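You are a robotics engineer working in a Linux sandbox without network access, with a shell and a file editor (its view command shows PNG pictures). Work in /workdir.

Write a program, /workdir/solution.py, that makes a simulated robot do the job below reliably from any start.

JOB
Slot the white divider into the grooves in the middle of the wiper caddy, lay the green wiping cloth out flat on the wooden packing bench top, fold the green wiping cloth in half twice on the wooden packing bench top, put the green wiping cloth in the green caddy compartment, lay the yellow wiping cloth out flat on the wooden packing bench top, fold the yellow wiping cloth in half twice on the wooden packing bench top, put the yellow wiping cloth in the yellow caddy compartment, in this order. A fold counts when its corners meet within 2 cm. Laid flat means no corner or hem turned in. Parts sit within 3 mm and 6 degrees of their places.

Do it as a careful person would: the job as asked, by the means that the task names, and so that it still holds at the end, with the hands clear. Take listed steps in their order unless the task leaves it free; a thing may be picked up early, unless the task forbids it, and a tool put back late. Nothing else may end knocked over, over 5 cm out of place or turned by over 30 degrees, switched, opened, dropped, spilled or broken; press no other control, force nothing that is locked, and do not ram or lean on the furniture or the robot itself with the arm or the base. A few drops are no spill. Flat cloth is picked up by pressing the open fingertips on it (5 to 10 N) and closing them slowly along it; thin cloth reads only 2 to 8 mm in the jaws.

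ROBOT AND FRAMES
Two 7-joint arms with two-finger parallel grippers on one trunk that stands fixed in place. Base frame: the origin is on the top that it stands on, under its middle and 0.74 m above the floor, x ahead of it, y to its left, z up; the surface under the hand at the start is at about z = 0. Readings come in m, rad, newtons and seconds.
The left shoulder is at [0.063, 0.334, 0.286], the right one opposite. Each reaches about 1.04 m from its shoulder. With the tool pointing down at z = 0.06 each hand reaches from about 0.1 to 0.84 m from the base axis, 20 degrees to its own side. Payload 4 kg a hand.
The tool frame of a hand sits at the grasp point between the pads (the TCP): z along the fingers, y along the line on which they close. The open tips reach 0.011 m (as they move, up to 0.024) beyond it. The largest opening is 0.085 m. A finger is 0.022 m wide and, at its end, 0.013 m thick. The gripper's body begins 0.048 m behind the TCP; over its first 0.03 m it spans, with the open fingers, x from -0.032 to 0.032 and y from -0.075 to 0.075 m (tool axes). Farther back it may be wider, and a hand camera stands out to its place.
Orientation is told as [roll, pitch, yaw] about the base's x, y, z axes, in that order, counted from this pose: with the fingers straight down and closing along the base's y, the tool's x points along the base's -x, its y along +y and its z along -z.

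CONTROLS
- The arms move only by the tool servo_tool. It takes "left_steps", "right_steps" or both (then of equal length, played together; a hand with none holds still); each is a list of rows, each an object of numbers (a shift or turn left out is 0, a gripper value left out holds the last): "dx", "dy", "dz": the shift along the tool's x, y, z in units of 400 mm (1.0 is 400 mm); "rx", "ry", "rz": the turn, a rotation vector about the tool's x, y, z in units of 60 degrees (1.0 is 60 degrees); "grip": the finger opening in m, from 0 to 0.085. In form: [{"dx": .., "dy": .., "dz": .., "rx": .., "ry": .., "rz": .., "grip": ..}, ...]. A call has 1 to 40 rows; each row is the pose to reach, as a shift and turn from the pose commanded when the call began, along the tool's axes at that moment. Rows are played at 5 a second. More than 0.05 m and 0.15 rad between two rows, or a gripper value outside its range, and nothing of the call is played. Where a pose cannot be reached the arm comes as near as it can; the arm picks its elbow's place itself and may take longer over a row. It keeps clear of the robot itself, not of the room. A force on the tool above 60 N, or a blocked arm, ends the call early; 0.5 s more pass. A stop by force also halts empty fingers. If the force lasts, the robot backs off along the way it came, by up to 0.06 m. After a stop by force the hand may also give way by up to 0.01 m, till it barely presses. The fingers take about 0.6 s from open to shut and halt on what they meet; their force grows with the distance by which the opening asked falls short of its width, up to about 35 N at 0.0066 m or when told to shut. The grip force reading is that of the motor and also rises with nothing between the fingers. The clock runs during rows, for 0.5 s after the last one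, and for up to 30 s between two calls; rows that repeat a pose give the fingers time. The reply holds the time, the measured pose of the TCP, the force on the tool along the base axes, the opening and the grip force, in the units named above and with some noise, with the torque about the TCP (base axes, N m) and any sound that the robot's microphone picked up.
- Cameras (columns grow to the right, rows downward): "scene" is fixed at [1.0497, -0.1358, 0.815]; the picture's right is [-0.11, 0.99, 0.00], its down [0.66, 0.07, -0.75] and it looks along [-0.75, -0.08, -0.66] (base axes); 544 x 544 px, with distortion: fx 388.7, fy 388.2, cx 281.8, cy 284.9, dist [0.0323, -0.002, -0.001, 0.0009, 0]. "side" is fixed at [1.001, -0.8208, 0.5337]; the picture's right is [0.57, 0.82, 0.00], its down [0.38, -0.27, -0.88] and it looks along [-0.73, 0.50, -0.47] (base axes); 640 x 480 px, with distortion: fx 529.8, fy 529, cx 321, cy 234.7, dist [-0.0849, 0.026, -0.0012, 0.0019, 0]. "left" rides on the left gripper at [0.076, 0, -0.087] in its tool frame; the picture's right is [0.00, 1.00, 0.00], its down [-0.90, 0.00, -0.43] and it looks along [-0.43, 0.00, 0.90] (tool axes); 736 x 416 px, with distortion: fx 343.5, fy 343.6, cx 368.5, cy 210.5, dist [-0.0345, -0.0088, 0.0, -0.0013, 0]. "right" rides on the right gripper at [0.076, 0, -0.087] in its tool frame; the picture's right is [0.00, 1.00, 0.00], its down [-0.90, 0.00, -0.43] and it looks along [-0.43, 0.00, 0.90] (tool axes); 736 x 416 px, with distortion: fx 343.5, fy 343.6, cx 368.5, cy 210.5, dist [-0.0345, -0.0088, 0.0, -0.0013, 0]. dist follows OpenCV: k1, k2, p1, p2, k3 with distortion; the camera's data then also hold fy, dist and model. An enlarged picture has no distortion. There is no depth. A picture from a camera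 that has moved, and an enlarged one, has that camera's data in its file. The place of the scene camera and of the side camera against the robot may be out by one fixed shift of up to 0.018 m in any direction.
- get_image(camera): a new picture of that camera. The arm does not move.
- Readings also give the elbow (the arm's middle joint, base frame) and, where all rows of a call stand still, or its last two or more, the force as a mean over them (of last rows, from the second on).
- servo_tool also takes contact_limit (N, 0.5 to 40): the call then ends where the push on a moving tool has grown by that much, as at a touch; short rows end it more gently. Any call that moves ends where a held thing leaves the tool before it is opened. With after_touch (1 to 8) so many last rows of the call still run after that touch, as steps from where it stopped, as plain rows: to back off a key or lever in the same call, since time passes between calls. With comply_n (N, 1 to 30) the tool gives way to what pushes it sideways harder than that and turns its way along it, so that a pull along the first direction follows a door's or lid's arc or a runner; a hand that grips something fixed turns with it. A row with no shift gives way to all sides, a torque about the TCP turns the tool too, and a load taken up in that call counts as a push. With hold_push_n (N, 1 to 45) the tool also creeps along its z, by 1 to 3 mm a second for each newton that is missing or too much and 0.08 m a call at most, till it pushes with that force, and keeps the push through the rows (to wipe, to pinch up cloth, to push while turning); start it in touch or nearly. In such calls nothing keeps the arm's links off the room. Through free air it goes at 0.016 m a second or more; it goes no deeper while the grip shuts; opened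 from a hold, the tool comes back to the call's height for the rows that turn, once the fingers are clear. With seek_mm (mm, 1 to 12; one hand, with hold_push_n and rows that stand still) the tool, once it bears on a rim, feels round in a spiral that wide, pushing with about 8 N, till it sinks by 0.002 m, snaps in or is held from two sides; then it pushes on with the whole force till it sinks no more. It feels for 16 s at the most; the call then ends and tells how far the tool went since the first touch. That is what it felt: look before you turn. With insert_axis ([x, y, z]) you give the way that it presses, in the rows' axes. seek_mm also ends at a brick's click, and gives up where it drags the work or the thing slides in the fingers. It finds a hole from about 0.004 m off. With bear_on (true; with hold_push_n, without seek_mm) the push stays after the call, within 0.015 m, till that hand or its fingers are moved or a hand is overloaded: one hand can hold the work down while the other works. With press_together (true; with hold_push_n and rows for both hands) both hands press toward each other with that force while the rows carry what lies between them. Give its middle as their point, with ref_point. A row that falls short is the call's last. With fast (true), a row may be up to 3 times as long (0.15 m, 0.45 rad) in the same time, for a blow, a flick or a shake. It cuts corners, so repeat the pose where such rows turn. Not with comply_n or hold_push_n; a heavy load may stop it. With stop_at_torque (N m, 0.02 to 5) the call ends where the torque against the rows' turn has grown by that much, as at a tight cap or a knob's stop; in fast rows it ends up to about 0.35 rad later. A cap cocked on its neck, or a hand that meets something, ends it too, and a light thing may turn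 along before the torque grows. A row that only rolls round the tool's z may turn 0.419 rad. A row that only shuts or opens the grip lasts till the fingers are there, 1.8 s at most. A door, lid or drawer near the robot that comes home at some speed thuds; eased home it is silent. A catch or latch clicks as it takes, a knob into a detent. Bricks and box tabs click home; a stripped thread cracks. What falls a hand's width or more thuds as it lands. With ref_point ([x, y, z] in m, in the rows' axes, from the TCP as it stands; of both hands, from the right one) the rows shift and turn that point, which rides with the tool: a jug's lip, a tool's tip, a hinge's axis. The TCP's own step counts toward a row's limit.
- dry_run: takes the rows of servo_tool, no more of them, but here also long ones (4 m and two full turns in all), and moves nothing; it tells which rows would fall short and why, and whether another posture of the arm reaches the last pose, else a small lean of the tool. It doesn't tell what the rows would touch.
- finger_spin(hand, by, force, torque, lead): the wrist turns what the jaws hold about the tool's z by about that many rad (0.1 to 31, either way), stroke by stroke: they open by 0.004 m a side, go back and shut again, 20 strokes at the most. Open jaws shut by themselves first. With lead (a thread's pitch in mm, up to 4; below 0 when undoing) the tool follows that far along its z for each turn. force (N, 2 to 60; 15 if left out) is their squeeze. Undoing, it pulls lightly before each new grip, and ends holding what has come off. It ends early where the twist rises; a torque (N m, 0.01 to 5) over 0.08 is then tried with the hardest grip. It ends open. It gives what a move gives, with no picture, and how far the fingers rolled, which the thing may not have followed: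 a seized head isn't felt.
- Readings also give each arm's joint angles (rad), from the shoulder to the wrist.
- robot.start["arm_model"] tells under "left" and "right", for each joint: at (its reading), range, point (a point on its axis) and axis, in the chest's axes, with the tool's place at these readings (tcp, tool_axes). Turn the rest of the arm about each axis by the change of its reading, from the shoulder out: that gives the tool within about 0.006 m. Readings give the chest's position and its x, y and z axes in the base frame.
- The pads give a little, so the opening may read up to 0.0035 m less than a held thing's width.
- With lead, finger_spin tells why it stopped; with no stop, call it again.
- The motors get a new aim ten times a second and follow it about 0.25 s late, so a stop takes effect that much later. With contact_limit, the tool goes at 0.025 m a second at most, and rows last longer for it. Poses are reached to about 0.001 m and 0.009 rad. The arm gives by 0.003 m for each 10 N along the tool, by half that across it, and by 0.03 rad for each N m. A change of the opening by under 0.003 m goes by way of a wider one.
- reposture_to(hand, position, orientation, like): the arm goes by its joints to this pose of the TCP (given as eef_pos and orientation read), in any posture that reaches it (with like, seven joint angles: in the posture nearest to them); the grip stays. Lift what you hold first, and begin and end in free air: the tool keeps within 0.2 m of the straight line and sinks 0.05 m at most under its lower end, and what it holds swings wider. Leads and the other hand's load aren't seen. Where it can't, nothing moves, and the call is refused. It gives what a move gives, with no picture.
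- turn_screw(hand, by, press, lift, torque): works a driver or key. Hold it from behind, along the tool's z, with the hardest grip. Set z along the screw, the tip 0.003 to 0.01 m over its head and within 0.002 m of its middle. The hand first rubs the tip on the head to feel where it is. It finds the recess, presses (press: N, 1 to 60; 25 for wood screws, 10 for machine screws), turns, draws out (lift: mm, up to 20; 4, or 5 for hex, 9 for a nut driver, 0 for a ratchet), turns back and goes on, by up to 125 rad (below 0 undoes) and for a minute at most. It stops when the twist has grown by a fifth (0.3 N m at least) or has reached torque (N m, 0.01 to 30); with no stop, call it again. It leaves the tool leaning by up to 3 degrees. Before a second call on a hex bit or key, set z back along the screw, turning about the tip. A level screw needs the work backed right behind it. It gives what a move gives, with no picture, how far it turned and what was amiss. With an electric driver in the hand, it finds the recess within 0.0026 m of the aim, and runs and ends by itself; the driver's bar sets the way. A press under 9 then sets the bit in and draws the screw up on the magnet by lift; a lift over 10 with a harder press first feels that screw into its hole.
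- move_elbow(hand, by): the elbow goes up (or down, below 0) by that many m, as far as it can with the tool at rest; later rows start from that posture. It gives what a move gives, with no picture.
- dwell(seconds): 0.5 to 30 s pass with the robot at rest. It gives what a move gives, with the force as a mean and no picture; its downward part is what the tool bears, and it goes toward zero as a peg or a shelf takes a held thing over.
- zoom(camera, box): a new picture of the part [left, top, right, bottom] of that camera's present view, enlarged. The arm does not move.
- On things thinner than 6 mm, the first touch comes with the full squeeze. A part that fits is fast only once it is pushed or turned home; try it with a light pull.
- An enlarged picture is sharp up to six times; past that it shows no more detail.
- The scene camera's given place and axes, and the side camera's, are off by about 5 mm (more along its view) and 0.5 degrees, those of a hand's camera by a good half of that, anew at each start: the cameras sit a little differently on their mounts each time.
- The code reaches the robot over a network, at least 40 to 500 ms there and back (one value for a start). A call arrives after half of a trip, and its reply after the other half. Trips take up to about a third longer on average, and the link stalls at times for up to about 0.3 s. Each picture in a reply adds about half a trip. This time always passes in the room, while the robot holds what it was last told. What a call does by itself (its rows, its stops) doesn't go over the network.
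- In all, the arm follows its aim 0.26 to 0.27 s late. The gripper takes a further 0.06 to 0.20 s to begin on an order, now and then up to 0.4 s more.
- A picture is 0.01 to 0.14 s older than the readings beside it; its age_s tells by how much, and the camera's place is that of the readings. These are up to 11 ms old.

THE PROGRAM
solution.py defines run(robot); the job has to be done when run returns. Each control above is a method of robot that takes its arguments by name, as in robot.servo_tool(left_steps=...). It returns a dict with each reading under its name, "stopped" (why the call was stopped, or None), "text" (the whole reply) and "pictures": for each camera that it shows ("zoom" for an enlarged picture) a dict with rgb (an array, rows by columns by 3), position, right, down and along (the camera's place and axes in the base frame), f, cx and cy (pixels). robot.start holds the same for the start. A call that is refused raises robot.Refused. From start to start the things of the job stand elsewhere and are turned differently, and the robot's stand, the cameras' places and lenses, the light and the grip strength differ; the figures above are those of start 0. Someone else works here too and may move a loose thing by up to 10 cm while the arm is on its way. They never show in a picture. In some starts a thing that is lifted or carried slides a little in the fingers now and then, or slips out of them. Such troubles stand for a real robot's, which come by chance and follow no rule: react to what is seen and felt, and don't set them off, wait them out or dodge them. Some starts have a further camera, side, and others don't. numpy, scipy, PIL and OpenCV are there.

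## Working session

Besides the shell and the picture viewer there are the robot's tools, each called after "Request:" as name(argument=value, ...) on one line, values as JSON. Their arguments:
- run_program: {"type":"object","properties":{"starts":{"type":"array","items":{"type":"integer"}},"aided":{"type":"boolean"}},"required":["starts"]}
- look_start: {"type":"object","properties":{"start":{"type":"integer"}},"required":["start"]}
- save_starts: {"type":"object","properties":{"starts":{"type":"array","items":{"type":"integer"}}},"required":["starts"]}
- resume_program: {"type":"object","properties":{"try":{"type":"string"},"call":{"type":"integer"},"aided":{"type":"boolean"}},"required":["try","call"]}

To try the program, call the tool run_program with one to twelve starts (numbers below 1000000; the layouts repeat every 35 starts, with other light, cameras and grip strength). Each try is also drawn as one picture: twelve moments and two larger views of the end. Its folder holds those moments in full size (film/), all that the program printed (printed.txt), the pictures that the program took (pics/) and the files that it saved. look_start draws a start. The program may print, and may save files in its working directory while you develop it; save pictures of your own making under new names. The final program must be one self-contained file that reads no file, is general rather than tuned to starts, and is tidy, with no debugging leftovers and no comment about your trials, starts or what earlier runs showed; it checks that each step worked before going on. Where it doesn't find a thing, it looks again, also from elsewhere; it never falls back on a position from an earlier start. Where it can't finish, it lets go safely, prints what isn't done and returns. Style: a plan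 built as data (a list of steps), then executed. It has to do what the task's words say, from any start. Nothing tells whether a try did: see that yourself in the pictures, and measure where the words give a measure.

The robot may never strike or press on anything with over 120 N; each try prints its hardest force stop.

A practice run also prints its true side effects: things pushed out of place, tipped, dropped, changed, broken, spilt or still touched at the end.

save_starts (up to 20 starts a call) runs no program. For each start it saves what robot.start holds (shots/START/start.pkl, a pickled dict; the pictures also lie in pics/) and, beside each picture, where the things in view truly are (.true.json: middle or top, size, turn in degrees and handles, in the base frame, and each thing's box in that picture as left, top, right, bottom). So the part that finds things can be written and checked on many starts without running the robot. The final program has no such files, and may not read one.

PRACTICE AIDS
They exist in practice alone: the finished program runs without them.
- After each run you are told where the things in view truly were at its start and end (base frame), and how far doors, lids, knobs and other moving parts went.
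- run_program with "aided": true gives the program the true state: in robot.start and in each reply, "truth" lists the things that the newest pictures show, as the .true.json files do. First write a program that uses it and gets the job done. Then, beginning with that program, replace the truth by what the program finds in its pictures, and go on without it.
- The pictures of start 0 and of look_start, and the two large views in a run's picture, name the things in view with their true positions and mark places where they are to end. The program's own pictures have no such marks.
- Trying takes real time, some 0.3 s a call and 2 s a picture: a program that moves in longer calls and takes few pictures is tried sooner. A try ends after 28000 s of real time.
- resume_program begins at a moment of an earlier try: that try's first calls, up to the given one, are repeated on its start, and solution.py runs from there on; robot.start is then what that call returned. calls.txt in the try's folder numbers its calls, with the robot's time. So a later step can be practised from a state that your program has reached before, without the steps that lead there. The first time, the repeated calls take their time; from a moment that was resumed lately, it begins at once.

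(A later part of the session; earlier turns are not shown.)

View /workdir/view/a.png

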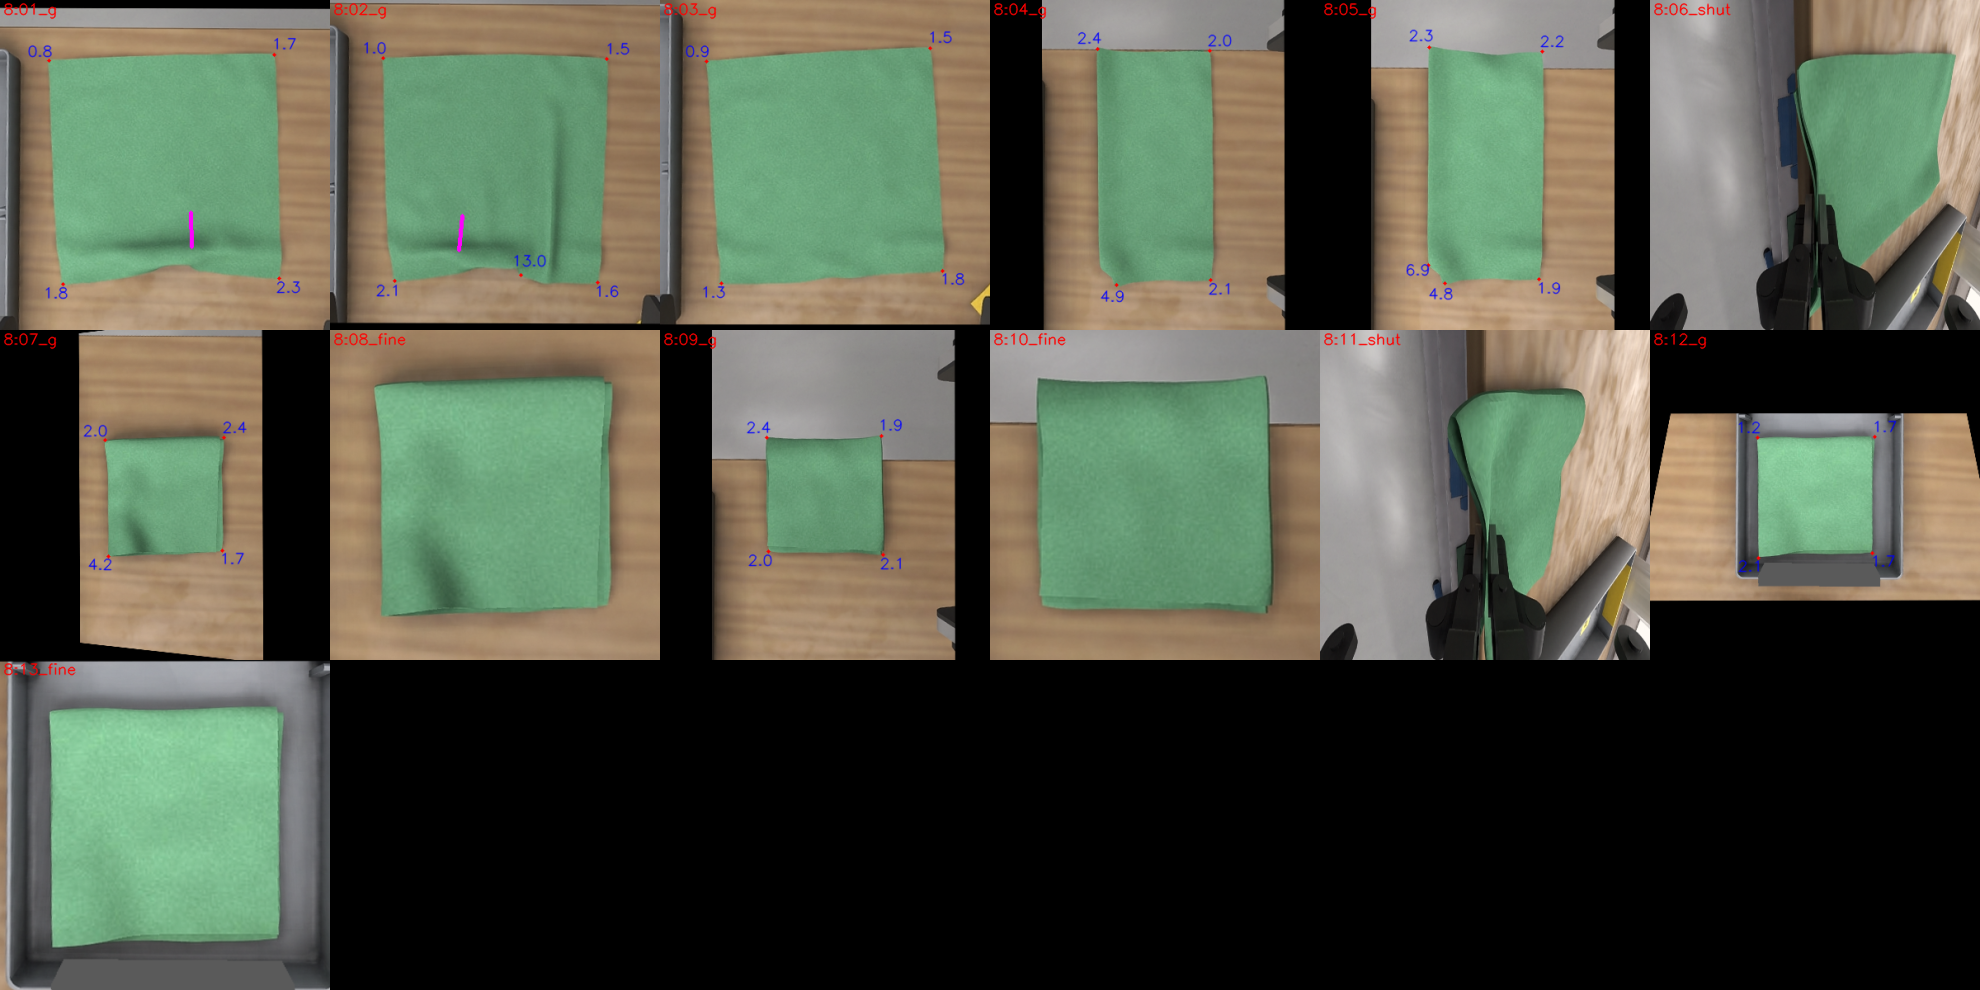

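```bash
cd /workdir; cat src/a_core.py
```

```text
"""Slots the divider into the wiper caddy, then lays out, folds and stows the green and the yellow cloth."""
from contextlib import suppress

import cv2
import numpy as np
from scipy import ndimage
from scipy.spatial.transform import Rotation as Rot

HANDS = ("left", "right")
SHOULDER = {"left": np.array([0.06, 0.33, 0.286]), "right": np.array([0.06, -0.33, 0.286])}
FINGERS_DOWN = np.diag([-1.0, 1.0, -1.0])
UP = np.array([0.0, 0.0, 1.0])
TIP = 0.024                                    # shut fingertips beyond the TCP
WRIST = 0.31 + TIP                             # wrist joint behind the fingertips
UPPER_ARM, FOREARM = 0.421, 0.314
CAMERA = np.array([0.076, 0.0, -0.087 - TIP])  # hand camera from the fingertips, tool axes
CAMERA_ROOM = 0.16                             # between two hands with a camera between them
BOX = [118, 0, 618, 283]                       # the part of a hand camera's picture that is free of the fingers
CLOSE_BOX = [258, 33, 478, 253]                # the part that a folded cloth fills
WIDE = 0.085
EMPTY = 0.0007                                 # shut jaws that read less hold nothing

CADDY = np.array([0.372, 0.186])
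RIM = 0.04
DIVIDER = np.array([0.178, 0.016, 0.036])
SIDE = 0.274                                   # of a cloth
PINCH = 0.042                                  # opening with which cloth is pinched
FLAPS = (0.023, 0.027)                         # by which cloth folded once or twice sticks out over the bench's edge to be taken
GRASPS = ((0.002, 0.007), (0.0033, 0.02))      # between which the jaws read with all layers of such a flap in them
PUSH = 8                                       # of the fingertips on cloth, in N
CORNER_GAPS = (0.014, 0.017)                   # that the first and the second fold may show
INSET = np.array([0.013, 0.028])               # of a pinch from a corner: along the hem, and across it
ROUNDS = 30                                    # of unfolding, at most
WOOD = np.array([-0.19, 0.25])                 # chroma of the bench top


class Trouble(Exception):
    """A step did not work out."""


# ---------------------------------------------------------------- geometry

def unit(v):
    return np.asarray(v, float) / max(np.linalg.norm(v), 1e-12)


def distance(a, b):
    return float(np.linalg.norm(np.asarray(a) - b))


def heading(v):
    return float(np.arctan2(v[1], v[0]))


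def along(angle):
    return np.array([np.cos(angle), np.sin(angle)])


def at(xy, z=0.0):
    return np.array([xy[0], xy[1], z], float)


def wrap(angle, period=2 * np.pi):
    return (angle + period / 2) % period - period / 2


def cross(a, b):
    return a[..., 0] * b[..., 1] - a[..., 1] * b[..., 0]


def turned(angle):
    return Rot.from_rotvec([0, 0, angle]).as_matrix()


def bearing(hand, p):
    return heading(np.asarray(p)[:2] - SHOULDER[hand][:2])


class Pose:
    """The place of the shut fingertips. They point down, are turned by yaw, then lean toward `lean` by its length."""

    def __init__(self, p, yaw, lean=(0.0, 0.0)):
        self.p, self.yaw, self.lean = np.array(p, float), float(yaw), np.array(lean, float)
        self.R = Rot.from_rotvec([self.lean[1], -self.lean[0], 0]).as_matrix() @ turned(self.yaw) @ FINGERS_DOWN
        self.tcp = self.p - TIP * self.R[:, 2]

    @staticmethod
    def of(tcp, R, near):
        lean = unit(R[:2, 2]) * np.arccos(np.clip(-R[2, 2], -1, 1))
        upright = Rot.from_rotvec([-lean[1], lean[0], 0]).as_matrix() @ R @ FINGERS_DOWN
        return Pose(tcp + TIP * R[:, 2], near + wrap(heading(upright[:, 0]) - near), lean)

    def to(self, p):
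        return Pose(p, self.yaw, self.lean)

    def by(self, shift):
        return self.to(self.p + shift)

    def mix(self, other, s):
        return Pose(*(a + s * (b - a) for a, b in ((self.p, other.p), (self.yaw, other.yaw), (self.lean, other.lean))))

    def angle_to(self, other):
        return float(Rot.from_matrix(self.R.T @ other.R).magnitude())


def stretch(hand, pose):
    """How far the wrist is from the shoulder."""
    return distance(pose.p - WRIST * pose.R[:, 2], SHOULDER[hand])


def within_reach(hand, pose):
    """The pose, leaned out or in just so far that the wrist is in the arm's range."""
    out = along(bearing(hand, pose.p))
    for extra in sorted(np.arange(-1.2, 1.2, 0.02), key=abs):
        trial = Pose(pose.p, pose.yaw, pose.lean + extra * out)
        if 0.253 < stretch(hand, trial) < 0.71:
            return trial
    return pose


def jaw_yaw(hand, p, closing, near=None):
    """Of the two yaws that close the jaws along that heading, the one that suits the wrist."""
    near = bearing(hand, p) + np.pi if near is None else near
    return near + wrap(closing + np.pi / 2 - near, np.pi)


def splay(places):
    """Leans for hands at those places: where they are close together, they lean apart to make room for a camera."""
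    if len(places) == 1:
        return {h: np.zeros(2) for h in places}
    line = (places["left"] - places["right"])[:2]
    need = np.clip((CAMERA_ROOM - np.linalg.norm(line)) / 0.12, 0, 0.66)
    right = max(need / 2, min(need, 0.2))
    return {"left": -unit(line) * (need - right), "right": unit(line) * right}


def shortfall(opening):
    """How far open fingertips stay behind shut ones."""
    return float(np.interp(opening, [0, 0.03, 0.05, 0.07, 0.085], [0, 0.0005, 0.003, 0.0075, 0.013]))


def overhead(hand, xy, height, facing):
    """The pose that has the hand's camera at that height over xy, the top of its picture toward `facing`.
    Near the trunk the camera stays farther ahead and looks back."""
    ahead = max((0.3 if abs(xy[1] - SHOULDER[hand][1]) < 0.25 else 0.2) - xy[0], 0)
    pose = Pose(at(xy, height) + (ahead, 0, 0), facing + np.pi, along(facing) * 0.24 - (np.arctan2(ahead, height), 0))
    return within_reach(hand, pose.by(-pose.R @ CAMERA))


def hand_outline(pose, opening):
    """The outermost points of fingers, gripper body and camera."""
    sizes = ((0.011, opening / 2 + 0.013, 0), (0.018, opening / 2 + 0.025, -0.04), (0.032, 0.075, -0.072))
    points = [(a * x, b * y, z) for x, y, z in sizes for a in (1, -1) for b in (1, -1)]
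    points += [CAMERA + (0.02, b * 0.03, 0.015) for b in (1, -1)]
    return pose.p + np.array(points) @ pose.R.T


# ---------------------------------------------------------------- the robot

class Bot:
    """Moves the hands by poses in the base frame and takes corrected pictures."""

    def __init__(self, robot):
        self.robot, self.last = robot, robot.start
        self.aim, self.gains, self.bias = {}, {}, {}
        self.shut = set()
        for hand in HANDS:
            self.aim[hand] = self.pose(hand)

    def pose(self, hand):
        tcp = np.array(self.last[hand + "_eef_pos"], float)
        R = Rot.from_euler("xyz", self.last[hand + "_orientation"]).as_matrix() @ FINGERS_DOWN
        q = self.last[hand + "_joint angles"]
        roll = (q[6] + q[4] * np.cos(q[5])) * (1 if hand == "right" else -1)
        return Pose.of(tcp, R, self.aim[hand].yaw if hand in self.aim else bearing(hand, tcp) + np.pi + roll)

    def gap(self, hand):
        return self.last[hand + "_finger_gap"]

    def holds(self, *hands):
        return all(hand in self.shut and self.gap(hand) > EMPTY for hand in hands)

    def rows(self, hand, path):
        start, rows = self.aim[hand], []
        for pose, opening in path:
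            shift = start.R.T @ (pose.tcp - start.tcp) / 0.4
            turn = Rot.from_matrix(start.R.T @ pose.R).as_rotvec() / np.radians(60)
            rows.append(dict(zip(("dx", "dy", "dz", "rx", "ry", "rz"), map(float, (*shift, *turn)))))
            if opening is not None:
                rows[-1]["grip"] = float(np.clip(opening, 0, WIDE))
        return rows

    def lead_in(self, paths, longest):
        """The paths, with steps of no more than that many rows' length put before them from where the hands are."""
        n = int(max(max(distance(self.aim[h].tcp, paths[h][0][0].tcp) / 0.0495, self.aim[h].angle_to(paths[h][0][0]) / 0.148) for h in paths) / longest)
        return {h: [(self.aim[h].mix(path[0][0], k / (2 * n + 1)), path[0][1]) for k in range(1, 2 * n + 1)] + path for h, path in paths.items()}

    def play(self, paths, **options):
        """Plays lists of (pose, opening), one for each hand. Tells whether a touch that was asked for ended them."""
        while any(paths.values()):
            paths, end = self.lead_in(paths, 3 if "fast" in options else 1), 1
            while all(end < min(len(path), 40) and self.aim[h].angle_to(path[end][0]) < 2.9 for h, path in paths.items()):
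                end += 1
            try:
                self.last = self.robot.servo_tool(**{h + "_steps": self.rows(h, paths[h][:end]) for h in paths}, **options)
            except self.robot.Refused as refusal:
                raise Trouble(refusal) from refusal
            stopped, short = self.last["stopped"], False
            for hand in paths:
                (goal, opening), got = paths[hand][end - 1], self.pose(hand)
                miss, twist = distance(got.p, goal.p), got.angle_to(goal)
                self.aim[hand] = got
                short |= not options and (miss > 0.025 or twist > 0.2)
                if opening is not None:
                    (self.shut.discard if opening else self.shut.add)(hand)
                if (stopped and "contact_limit" not in options) or (not options and (miss > 0.012 or twist > 0.08)):  # dev
                    note(self, f"  !{hand} p={r3(got.p)} miss={miss:.3f} {twist:.2f} f={self.last[hand + '_ft_force']} gap={self.gap(hand)} q={np.round(self.last[hand + '_joint angles'], 2).tolist()} {stopped}")  # dev
            lost = bool(stopped) and "left the tool" in stopped
            if lost and not self.shut & set(paths):
                end = 1 + min(range(end), key=lambda k: sum(distance(paths[h][k][0].p, self.aim[h].p) for h in paths))
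            elif stopped and not lost and "contact_limit" in options:
                return True
            elif stopped or short:
                raise Trouble(stopped or "an arm fell short of its pose")
            paths = {h: path[end:] for h, path in paths.items()}
        return False

    def move(self, *legs, step=0.044, hold=0, **options):
        """Goes straight from leg to leg. A leg maps hands to a pose, or to a pose and an opening."""
        now = {h: self.aim[h] for h in HANDS if any(h in leg for leg in legs)}
        paths = {h: [] for h in now}
        for leg in legs:
            goals = {h: leg.get(h, now[h]) for h in now}
            goals = {h: g if isinstance(g, tuple) else (g, None) for h, g in goals.items()}
            n = 1
            for h, (goal, _) in goals.items():
                turn = np.hypot(goal.yaw - now[h].yaw, distance(goal.lean, now[h].lean))
                n = max(n, int(np.ceil(max(distance(goal.p, now[h].p) / step, turn / 0.14))))
            while any(now[h].mix(g, k / n).angle_to(now[h].mix(g, (k + 1) / n)) > 0.145
                      for h, (g, _) in goals.items() for k in range(n)):
                n += 1
            for h, (goal, opening) in goals.items():
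                paths[h] += [(now[h].mix(goal, (k + 1) / n), opening) for k in range(n)]
                now[h] = goal
        return self.play({h: path + path[-1:] * hold for h, path in paths.items()}, **options)

    def grip(self, opening, *hands):
        self.move({h: (self.aim[h], opening) for h in hands})

    def rise(self, height, *hands):
        self.move({h: within_reach(h, self.aim[h].by(UP * max(height - self.aim[h].p[2], 0))) for h in hands})

    def settle(self, hand):
        """Brings an elbow that has wandered sideways or behind the shoulder back over its arm."""
        for attempt in range(4):
            q, pose = np.array(self.last[hand + "_joint angles"]), self.pose(hand)
            wrist = pose.p - WRIST * pose.R[:, 2] - SHOULDER[hand]
            span = np.linalg.norm(wrist)
            lift = np.arccos(wrist[2] / span) - np.arccos(np.clip((UPPER_ARM ** 2 + span ** 2 - FOREARM ** 2) / (2 * UPPER_ARM * span), -1, 1))
            swing = heading(wrist) * (1 if hand == "right" else -1)
            if (abs(q[2]) < 0.5 or attempt) and q[1] > lift - 0.4 and abs(q[0] - swing) < 1.4:
                return
            like = [swing, lift, 0, q[3], 0, np.pi - lift - q[3], q[6] + q[4] * np.cos(q[5])]
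            with suppress(self.robot.Refused):
                if attempt % 2:
                    self.last = self.robot.move_elbow(hand=hand, by=0.2)
                else:
                    self.last = self.robot.reposture_to(hand=hand, position=self.last[hand + "_eef_pos"],
                                                        orientation=self.last[hand + "_orientation"], like=list(map(float, like)))
            self.aim[hand] = self.pose(hand)
            note(self, "settle", attempt, hand, np.round(q, 1).tolist(), np.round(like, 1).tolist(), np.round(self.last[hand + "_joint angles"], 1).tolist())  # dev

    def picture(self, camera, box=None):
        if box is None:
            pic = self.robot.get_image(camera=camera)["pictures"][camera]
        else:
            pic = self.robot.zoom(camera=camera, box=box)["pictures"]["zoom"]
        return {**pic, "rgb": (pic["rgb"] * self.gains.get(camera, 1)).astype(np.uint8),
                "position": pic["position"] - self.bias.get(camera, np.zeros(3)) @ camera_axes(pic)}

    def calibrate(self, camera, pic, error):
        """Takes up a level error in what that picture showed."""
        self.bias[camera] = self.bias.get(camera, 0) + camera_axes(pic) @ at(error)
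```

```bash
cd /workdir; cat src/b_vision.py
```

```text
# ---------------------------------------------------------------- pictures

def camera_axes(pic):
    return np.array([pic[k] for k in ("right", "down", "along")])


def project(pic, points):
    x, y, depth = np.moveaxis((np.asarray(points, float) - pic["position"]) @ camera_axes(pic).T, -1, 0)
    x, y = x / np.maximum(depth, 1e-3), y / np.maximum(depth, 1e-3)
    k1, k2, p1, p2, k3 = pic.get("dist", np.zeros(5))
    r2 = np.minimum(x * x + y * y, 2.5)
    k = 1 + r2 * (k1 + r2 * (k2 + r2 * k3))
    x, y = x * k + 2 * p1 * x * y + p2 * (r2 + 2 * x * x), y * k + p1 * (r2 + 2 * y * y) + 2 * p2 * x * y
    return np.stack([pic["cx"] + pic["f"] * x, pic["cy"] + pic.get("fy", pic["f"]) * y], -1)


def chroma(rgb):
    r, g, b = np.moveaxis(np.log(rgb.astype(np.float32) + 4), -1, 0)
    return np.stack([g - r, g - b], -1)


def warmth(rgb):
    return chroma(rgb) @ [-1, 1]


def colour_mask(rgb, colour):
    over_red, over_blue = np.moveaxis(chroma(cv2.GaussianBlur(rgb, (0, 0), 0.7)), -1, 0)
    if colour == "green":
        return (over_red > 0.172) & (over_blue > 0.05)
    return (over_blue + 0.8 * over_red > 0.4) & (over_blue > 0.42) & (over_red < 0.17)


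def largest(mask):
    labels, n = ndimage.label(mask)
    return labels == 1 + np.argmax(np.bincount(labels.ravel())[1:]) if n else mask


def outline_of(mask, place, step):
    """The anticlockwise outline of a mask, in points that are one step apart."""
    c = max(cv2.findContours(mask.astype(np.uint8), cv2.RETR_EXTERNAL, cv2.CHAIN_APPROX_NONE)[0], key=len)[:, 0]
    c = place(ndimage.gaussian_filter1d(c.astype(float), 1.0, axis=0, mode="wrap"))
    c = c if cross(c, np.roll(c, -1, 0)).sum() > 0 else c[::-1]
    c = np.vstack([c, c[:1]])
    s = np.r_[0, np.cumsum(np.linalg.norm(np.diff(c, axis=0), axis=1))]
    return np.stack([np.interp(np.arange(0, s[-1], step), s, column) for column in c.T], 1)


def turning(outline, span):
    """How far an outline turns left within `span` points before and after each of its points."""
    a, b = outline - np.roll(outline, span, 0), np.roll(outline, -span, 0) - outline
    return np.arctan2(cross(a, b), (a * b).sum(1))


def fit_line(points):
    """The middle, the direction from first to last, and the scatter."""
    middle = points.mean(0)
    u = np.linalg.svd(points - middle, full_matrices=False)[2][0]
    u = u if u @ (points[-1] - points[0]) > 0 else -u
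    return middle, u, float(np.sqrt(np.mean(cross(points - middle, u) ** 2)))


class Map:
    """A picture redrawn as a map of a level plane. Its columns count along `angle`, its rows a quarter turn left."""

    def __init__(self, pic, centre, z, half, step=0.001, angle=0.0):
        self.centre, self.step = np.array(centre[:2], float), step
        self.axes = np.array([along(angle), along(angle + np.pi / 2)])
        self.middle = np.round(np.broadcast_to(half, 2) / step)
        self.xy = self.place(np.stack(np.meshgrid(*(np.arange(2 * n + 1) for n in self.middle)), -1))
        u = project(pic, np.dstack([self.xy, np.full(self.xy.shape[:2], z)])).astype(np.float32)
        self.seen = ((u > 1) & (u < np.array(pic["rgb"].shape[1::-1]) - 2)).all(-1)
        self.rgb = cv2.remap(pic["rgb"], u[..., 0], u[..., 1], cv2.INTER_LINEAR)

    def place(self, cells):
        return self.centre + (cells - self.middle) * self.step @ self.axes

    def sample(self, image, xy):
        cells = (np.asarray(xy) - self.centre) @ self.axes.T / self.step + self.middle
        return ndimage.map_coordinates(image.astype(np.float32), [cells[..., 1], cells[..., 0]], order=1, mode="nearest")

    def mean(self, image, size, shift=(0, 0)):
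        """For each cell, the mean of the image over a box of that size that lies that far from the cell."""
        box = cv2.blur(image.astype(np.float32), tuple(int(round(s / self.step)) | 1 for s in size))
        return ndimage.shift(box, -np.round(np.array(shift[::-1]) / self.step), order=0)


def best_match(pic, centre, z, half, score):
    """The best (value, place, angle) of a score that is worked out on maps turned every way."""
    found = []
    for angle in np.radians(np.arange(-90, 90, 5)):
        m = Map(pic, centre, z, half, 0.003, angle)
        values = score(m)
        cell = np.unravel_index(values.argmax(), values.shape)
        found.append((float(values[cell]), m.xy[cell], angle))
    return max(found, key=lambda f: f[0])


# ---------------------------------------------------------------- bench, caddy and divider

def white_balance(pic, centre):
    """Gains that give the bench top its usual colour."""
    m = Map(pic, centre, 0, (0.18, 0.3), 0.004)
    tints = chroma(m.rgb)[m.seen & (warmth(m.rgb) > 0.2)]
    mode = np.median(tints, 0)
    for _ in range(5):
        mode = tints[np.linalg.norm(tints - mode, axis=1) < 0.1].mean(0)
    red, blue = np.exp(mode - WOOD)
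    return np.array([red, 1, blue]) / max(red, 1, blue)


def bench_share(pic, centre):
    """How much of a cloth's room about that place shows bare bench."""
    m = Map(pic, centre, 0, SIDE / 2 + 0.02, 0.004)
    return float(((warmth(m.rgb) > 0.1) & m.seen).mean())


def front_edge(pic, near, span):
    """The x at which the bench top ends, within that span of that place."""
    m = Map(pic, near, 0, (span, 0.015))
    profile = np.median(warmth(m.rgb).clip(0) * m.seen, 0)
    return m.xy[0, np.nonzero(profile >= 0.5 * np.percentile(profile, 75))[0][-1], 0]


def caddy_score(m):
    wood = (np.linalg.norm(chroma(cv2.blur(m.rgb, (3, 3))) - WOOD, axis=-1) < 0.15) & m.seen
    inside = m.mean(m.seen & ~wood, CADDY - 0.02)
    flanks = [m.mean(wood, (CADDY[0], 0.012), (0, s * (CADDY[1] / 2 + 0.02))) for s in (1, -1)]
    ends = [m.mean(wood, (0.009, CADDY[1]), (s * (CADDY[0] / 2 + 0.012), 0)) for s in (1, -1)]
    return inside * (0.7 * np.minimum(*flanks) + 0.15 * sum(ends))


def measure_caddy(pic, centre, angle):
    """The middle and direction of the rim's outline, in a picture taken from above its middle."""
    across = np.arange(0.02, -0.02, -0.00025)
    places = np.r_[-0.16:-0.03:0.02, 0.04:0.17:0.02]

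    def edge(m, axis, sign, where):
        warm, found = warmth(m.rgb), []
        for t in where:
            xy = (m.centre + m.axes[axis] * sign * (CADDY[axis] / 2 + across[:, None, None])
                  + m.axes[1 - axis] * (t + np.arange(-4, 5)[:, None] * 0.001))
            fall = -ndimage.gaussian_filter1d(m.sample(warm, xy).mean(1), 3, order=1)
            k = int(np.clip(fall.argmax(), 8, len(fall) - 9))
            weight = np.maximum(fall[k - 8:k + 9] - 0.3 * fall[k], 0)
            found.append(sign * (across[k - 8:k + 9] @ weight / (weight.sum() + 1e-9)))
        return np.array(found)

    for _ in range(3):
        m = Map(pic, centre, RIM, CADDY / 2 + 0.03, 0.0005, angle)
        sides = (edge(m, 1, 1, places) + edge(m, 1, -1, places)) / 2
        ends = [np.median(edge(m, 0, s, (-0.074, -0.066, 0.066, 0.074))) for s in (1, -1)]
        slope = np.median((sides[7:] - sides[:7]) / (places[7:] - places[:7]))
        centre = m.centre + m.axes[0] * np.mean(ends) + m.axes[1] * np.median(sides - slope * places)
        angle += slope
    return centre, angle


def label_side(pic, centre, angle, colour):
    """+1 or -1: the half of the caddy, along its direction, whose floor has a label of that colour."""
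    m = Map(pic, centre, 0.004, CADDY / 2 - 0.015, 0.002, angle)
    over_red, over_blue = np.moveaxis(chroma(m.rgb), -1, 0)
    label = (over_blue > 0.18) & ((over_red > 0.2) == (colour == "green"))
    side = np.sign((m.xy[label] - centre) @ m.axes[0]).sum()
    if abs(side) < 50:
        raise Trouble(f"the {colour} compartment was not found")
    return np.sign(side)


def hide_signs(pic, centre, axes):
    """The picture with the coloured signs on the caddy's end walls painted grey, so that they are not taken for cloth."""
    rgb = pic["rgb"].copy()
    for end in (1, -1):
        box = [at(centre + (end * (CADDY[0] / 2 + x), y) @ axes, z) for x in (-0.007, 0.004) for y in (-0.066, 0.066) for z in (0.012, 0.047)]
        pixels = project(pic, box)
        if np.abs(pixels).max() < 4 * len(rgb):
            cv2.fillConvexPoly(rgb, cv2.convexHull(pixels.round().astype(np.int32)), (90, 90, 90))
    return {**pic, "rgb": rgb}


def whiteness(m):
    return m.rgb.min(-1).astype(np.float32) * m.seen


def divider_score(m):
    white = whiteness(m)
    lift = m.mean(white, (0.03, 0.008)) - np.maximum(*(m.mean(white, (0.03, 0.009), (0, s)) for s in (-0.036, 0.036)))
    parts = [m.mean(lift, (0, 0), (s, 0)) for s in (-0.06, -0.03, 0, 0.03, 0.06)]
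    beyond = np.maximum(*(m.mean(lift, (0, 0), (s, 0)) for s in (-0.125, 0.125)))
    return (np.min(parts, 0) + np.mean(parts, 0) - np.maximum(beyond, 0)) / 2


def measure_divider(pic, centre, angle, z=DIVIDER[2]):
    """The middle, direction, length and width of the divider's top face."""
    m = Map(pic, centre, z, (0.13, 0.06), 0.0005, angle)
    white = cv2.GaussianBlur(whiteness(m), (0, 0), 1)
    top = np.percentile(white[100:141, 160:361], 80)
    points = m.xy[largest(ndimage.binary_opening(white > (top + np.median(white)) / 2, iterations=3))]
    if len(points) < 500:
        return centre, angle, 0.0, 0.0
    centre, u, _ = fit_line(points)
    s, t = (points - centre) @ u, cross(u, points - centre)
    ends = np.percentile(s[np.abs(t) <= max(0.0015, np.percentile(np.abs(t), 5))], [0.2, 99.8])
    return centre + u * ends.mean(), heading(u), ends[1] - ends[0], t[np.abs(s) < 0.06].std() * np.sqrt(12)


# ---------------------------------------------------------------- cloth

def spot_cloth(pic, centre, colour):
    """Roughly where that cloth lies, or None."""
    m = Map(pic, centre, 0.01, (0.36, 0.6), 0.004)
    mask = largest(ndimage.binary_opening(colour_mask(m.rgb, colour) & m.seen))
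    return m.xy[mask].mean(0) if mask.sum() * m.step ** 2 > 0.005 else None


class Site:
    """A place on a cloth's outline, the two ways that lead from it over the cloth, and how unfit it is for a pinch."""

    def __init__(self, cloth, index, tip, back, ahead, flaw):
        self.index, self.tip, self.back, self.ahead = index, tip, back, ahead
        s, t = np.mgrid[0.005:0.045:0.002, 0.005:0.045:0.002]
        self.flaw = flaw + cloth.map.sample(cloth.shade, tip + s[..., None] * back + t[..., None] * ahead).std() / 0.05

    def ways(self, sense):
        """The way along the outline in that sense, and the way square to it into the cloth."""
        u = self.ahead if sense > 0 else self.back
        return u, sense * np.array([-u[1], u[0]])


class Lying:
    """A cloth seen from above."""

    def __init__(self, pic, colour, centre, z):
        self.pic, self.colour, self.z = pic, colour, z
        m = self.map = Map(pic, centre, z, 0.3)
        self.mask = ndimage.binary_fill_holes(largest(ndimage.binary_opening(colour_mask(m.rgb, colour) & m.seen)))
        self.area = self.mask.sum() * m.step ** 2
        self.found = self.area > 0.005
        if not self.found:
            return
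        self.whole = not (self.mask & ~ndimage.binary_erosion(m.seen, iterations=3)).any()
        self.centre = m.xy[self.mask].mean(0)
        self.outline = outline_of(self.mask, m.place, m.step)
        self.shade = cv2.GaussianBlur(np.log(m.rgb.astype(np.float32) + 4).mean(-1), (0, 0), 1.5)
        self.bend = turning(self.outline, 8)
        vertices = (self.bend == ndimage.maximum_filter1d(self.bend, 17, mode="wrap")) & (self.bend > 0.6)
        self.corners = sorted(map(self.corner, np.nonzero(vertices)[0]), key=lambda c: c.flaw)
        wood = (warmth(cv2.blur(m.rgb, (5, 5))) > 0.1) & ~colour_mask(m.rgb, "yellow")
        self.room = ndimage.distance_transform_edt(ndimage.binary_closing(wood | self.mask, iterations=3)) * m.step

    def room_at(self, xy):
        """How far the nearest thing is that is neither bench top nor this cloth."""
        return float(self.map.sample(self.room, [xy])[0])

    def line(self, index, sense, first, last):
        return fit_line(self.outline[(index + sense * np.arange(first, last)) % len(self.outline)])

    def corner(self, index):
        (a, back, wavy_a), (b, ahead, wavy_b) = self.line(index, -1, 4, 40), self.line(index, 1, 4, 40)
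        tip = a + back * cross(b - a, ahead) / (cross(back, ahead) + 1e-12)
        blunt = distance(tip, self.outline[index])
        skew = abs(np.degrees(np.arccos(np.clip(back @ ahead, -1, 1))) - 90)
        flaw = skew / 12 + (wavy_a + wavy_b) / 0.0015 + min(blunt, 0.02) / 0.005
        return Site(self, index, tip if blunt < 0.008 else self.outline[index], back, ahead, flaw)

    def edge(self, index, sense):
        """A site on the outline from which a straight piece of it runs on in that sense."""
        _, u, wavy = self.line(index, sense, 0, 36)
        return Site(self, index, self.outline[index], *(sense * np.array([-u[1], u[0]]), u)[::sense], 0.8 + wavy / 0.00075)

    def hems(self):
        """(flaw, end, end) for smooth stretches of hem that start at a corner. An end is its place and its two ways."""
        found, count = [], len(self.outline)
        tangent = np.roll(self.outline, -10, 0) - np.roll(self.outline, 10, 0)
        inward = tangent[:, ::-1] * (-1, 1) / np.linalg.norm(tangent, axis=1, keepdims=True)
        band = self.outline[:, None] + inward[:, None] * np.arange(0.005, 0.03, 0.003)[:, None]
        rolled = self.map.sample(self.shade, band).std(1) / 0.025
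        for a in self.corners[:4]:
            for sense in (1, -1):
                run = (a.index + sense * np.arange(round(1.08 * SIDE / self.map.step))) % count
                kinks = np.nonzero(np.abs(self.bend[run[22:]]) > 0.55)[0]
                run = run[:kinks[0] + 34] if len(kinks) else run
                sites = [(k, self.edge(run[k], -sense)) for k in range(134, len(run) - 10, 6)]
                sites += [(k, b) for b in self.corners for k in np.nonzero(run == b.index)[0] if k > 134]
                for k, b in sites:
                    ends, span = [(a.tip, *a.ways(sense)), (b.tip, *b.ways(-sense))], distance(a.tip, b.tip)
                    skew = np.arccos(np.clip(-ends[0][1] @ ends[1][1], -1, 1))
                    flaw = 0.8 * a.flaw + 0.5 * b.flaw + np.median(rolled[run[:k]]) + skew / 0.5 + abs(span - SIDE) / 0.045
                    found.append((flaw, *ends))
        return sorted(found, key=lambda f: f[0])

    def box(self):
        """The middle, the axes (the first one nearest to x) and the size of the rectangle that the outline follows."""
        angle = wrap(np.radians(cv2.minAreaRect(self.outline.astype(np.float32))[2]), np.pi / 2)
        axes = np.array([along(angle), along(angle + np.pi / 2)])
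        low, high = np.percentile(self.outline @ axes.T, [8, 92], axis=0)
        return (low + high) / 2 @ axes, axes, high - low

    def misfit(self):
        """How far the outline strays from that rectangle, and how far it stays from the rectangle's corners."""
        centre, axes, size = self.box()
        points = (self.outline - centre) @ axes.T
        stray = np.abs((np.abs(points) - size / 2).max(1)).max()
        return stray, max(np.linalg.norm(points - size / 2 * (a, b), axis=1).min() for a in (1, -1) for b in (1, -1))

    def overhang(self, size, way):
        """How far apart the corners are that lie that way, by the size of a cloth that was folded to that size.
        The longer half sticks out by half of their distance, and a half that lies askew by all of it."""
        centre, axes, seen = self.box()
        k = int(np.abs(axes @ way).argmax())
        points = (self.outline - centre) @ axes.T * np.sign(axes[k] @ way)
        longer, wider = points[:, k].max() + seen[k] / 2 - size[k], np.ptp(points[points[:, k] > seen[k] / 2 - 0.04, 1 - k]) - size[1 - k]
        return float(np.hypot(2 * max(longer - 0.002, 0), max(wider - 0.002, 0)))

    def corner_gap(self, way):
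        """How far apart the layers' corners show in the outline, at the two corners of a folded cloth that lie that way."""
        centre, axes, size = self.box()
        m = Map(self.pic, centre, self.z, size.max() / 2 + 0.05, 0.0004)
        outline = outline_of(largest(ndimage.binary_opening(colour_mask(m.rgb, self.colour) & m.seen)), m.place, m.step)
        bend = turning(outline, 5)
        tips = outline[(bend == ndimage.maximum_filter1d(bend, 9, mode="wrap")) & (bend > 0.55)]
        corners = sorted((centre + size / 2 * (a, b) @ axes for a in (1, -1) for b in (1, -1)), key=lambda c: -c @ way)
        groups = [tips[np.linalg.norm(tips - corner, axis=1) < 0.045] for corner in corners[:2]]
        return max(max((distance(a, b) for a in group for b in group), default=0.0) for group in groups)

    def top_gap(self, way):
        """How far the top layer's corner stays behind the outline's corner that lies that way and to its left, by the lines that its hems draw."""
        centre, axes, size = self.box()
        m = Map(self.pic, centre, self.z, size.max() / 2 + 0.01, 0.0005)
        shade = np.log(m.rgb.astype(np.float32) + 4).mean(-1)
        lines = cv2.GaussianBlur(shade, (0, 0), 1) - cv2.GaussianBlur(shade, (0, 0), 2.5)
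        lines *= ndimage.binary_erosion(colour_mask(m.rgb, self.colour), iterations=7)
        inward = -axes * np.sign(axes @ along(heading(way) + np.pi / 4))[:, None]
        depth, slope, run = np.mgrid[0.003:0.04:0.0005, -0.3:0.3:25j, 0.012:0.042:0.0005]
        behind = []
        for u, v in (inward, inward[::-1]):
            places = centre - size / 2 @ inward + (depth + slope * (run - 0.012))[..., None] * u + run[..., None] * v
            strength = np.abs(m.sample(lines, places).mean(-1)).max(1)
            behind.append(depth[strength.argmax(), 0, 0] if strength.max() > 0.015 else 0.0)
        return float(np.hypot(*behind))

    def tips(self):
        """(shortfall, place, way out) for each corner of a squarish cloth: by how much it stays behind the lines of its hems,
        or well behind the rectangle."""
        centre, axes, size = self.box()
        found = []
        for signs in ((1, 1), (1, -1), (-1, 1), (-1, -1)):
            way = unit(signs @ axes)
            blunt = np.linalg.norm(self.outline - centre - size / 2 * signs @ axes, axis=1)
            index = int(blunt.argmin())
            (a, u, _), (b, v, _) = self.line(index, -1, 14, 44), self.line(index, 1, 14, 44)
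            tip = a + u * cross(b - a, v) / (cross(u, v) + 1e-12)
            found.append((float(max(np.linalg.norm(self.outline - tip, axis=1).min(), blunt[index] - 0.0075)), self.outline[index], way))
        return sorted(found, key=lambda f: -f[0])

    def creases(self):
        """The shading by creases and lumps, cell by cell."""
        inner = ndimage.binary_erosion(self.mask, iterations=6).astype(np.float32)
        level = cv2.GaussianBlur(self.shade * inner, (0, 0), 20) / (cv2.GaussianBlur(inner, (0, 0), 20) + 1e-6)
        return (self.shade - level) * inner

    def relief(self):
        return float(np.percentile(np.abs(self.creases())[self.mask], 99.8))

    def lump(self):
        """The place of the strongest crease, and the way across it that leads off the cloth."""
        creases = self.creases()
        strength = cv2.GaussianBlur(creases ** 2, (0, 0), 6)
        place = self.map.xy[np.unravel_index(strength.argmax(), strength.shape)]
        near = ndimage.binary_erosion(self.mask, iterations=8) & (np.linalg.norm(self.map.xy - place, axis=-1) < 0.025)
        slopes = np.stack(np.gradient(cv2.GaussianBlur(creases, (0, 0), 1.5))[::-1], -1)[near]
        way = np.linalg.eigh(slopes.T @ slopes)[1][:, 1]
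        return place, way * np.sign(way @ (place - self.centre))
```

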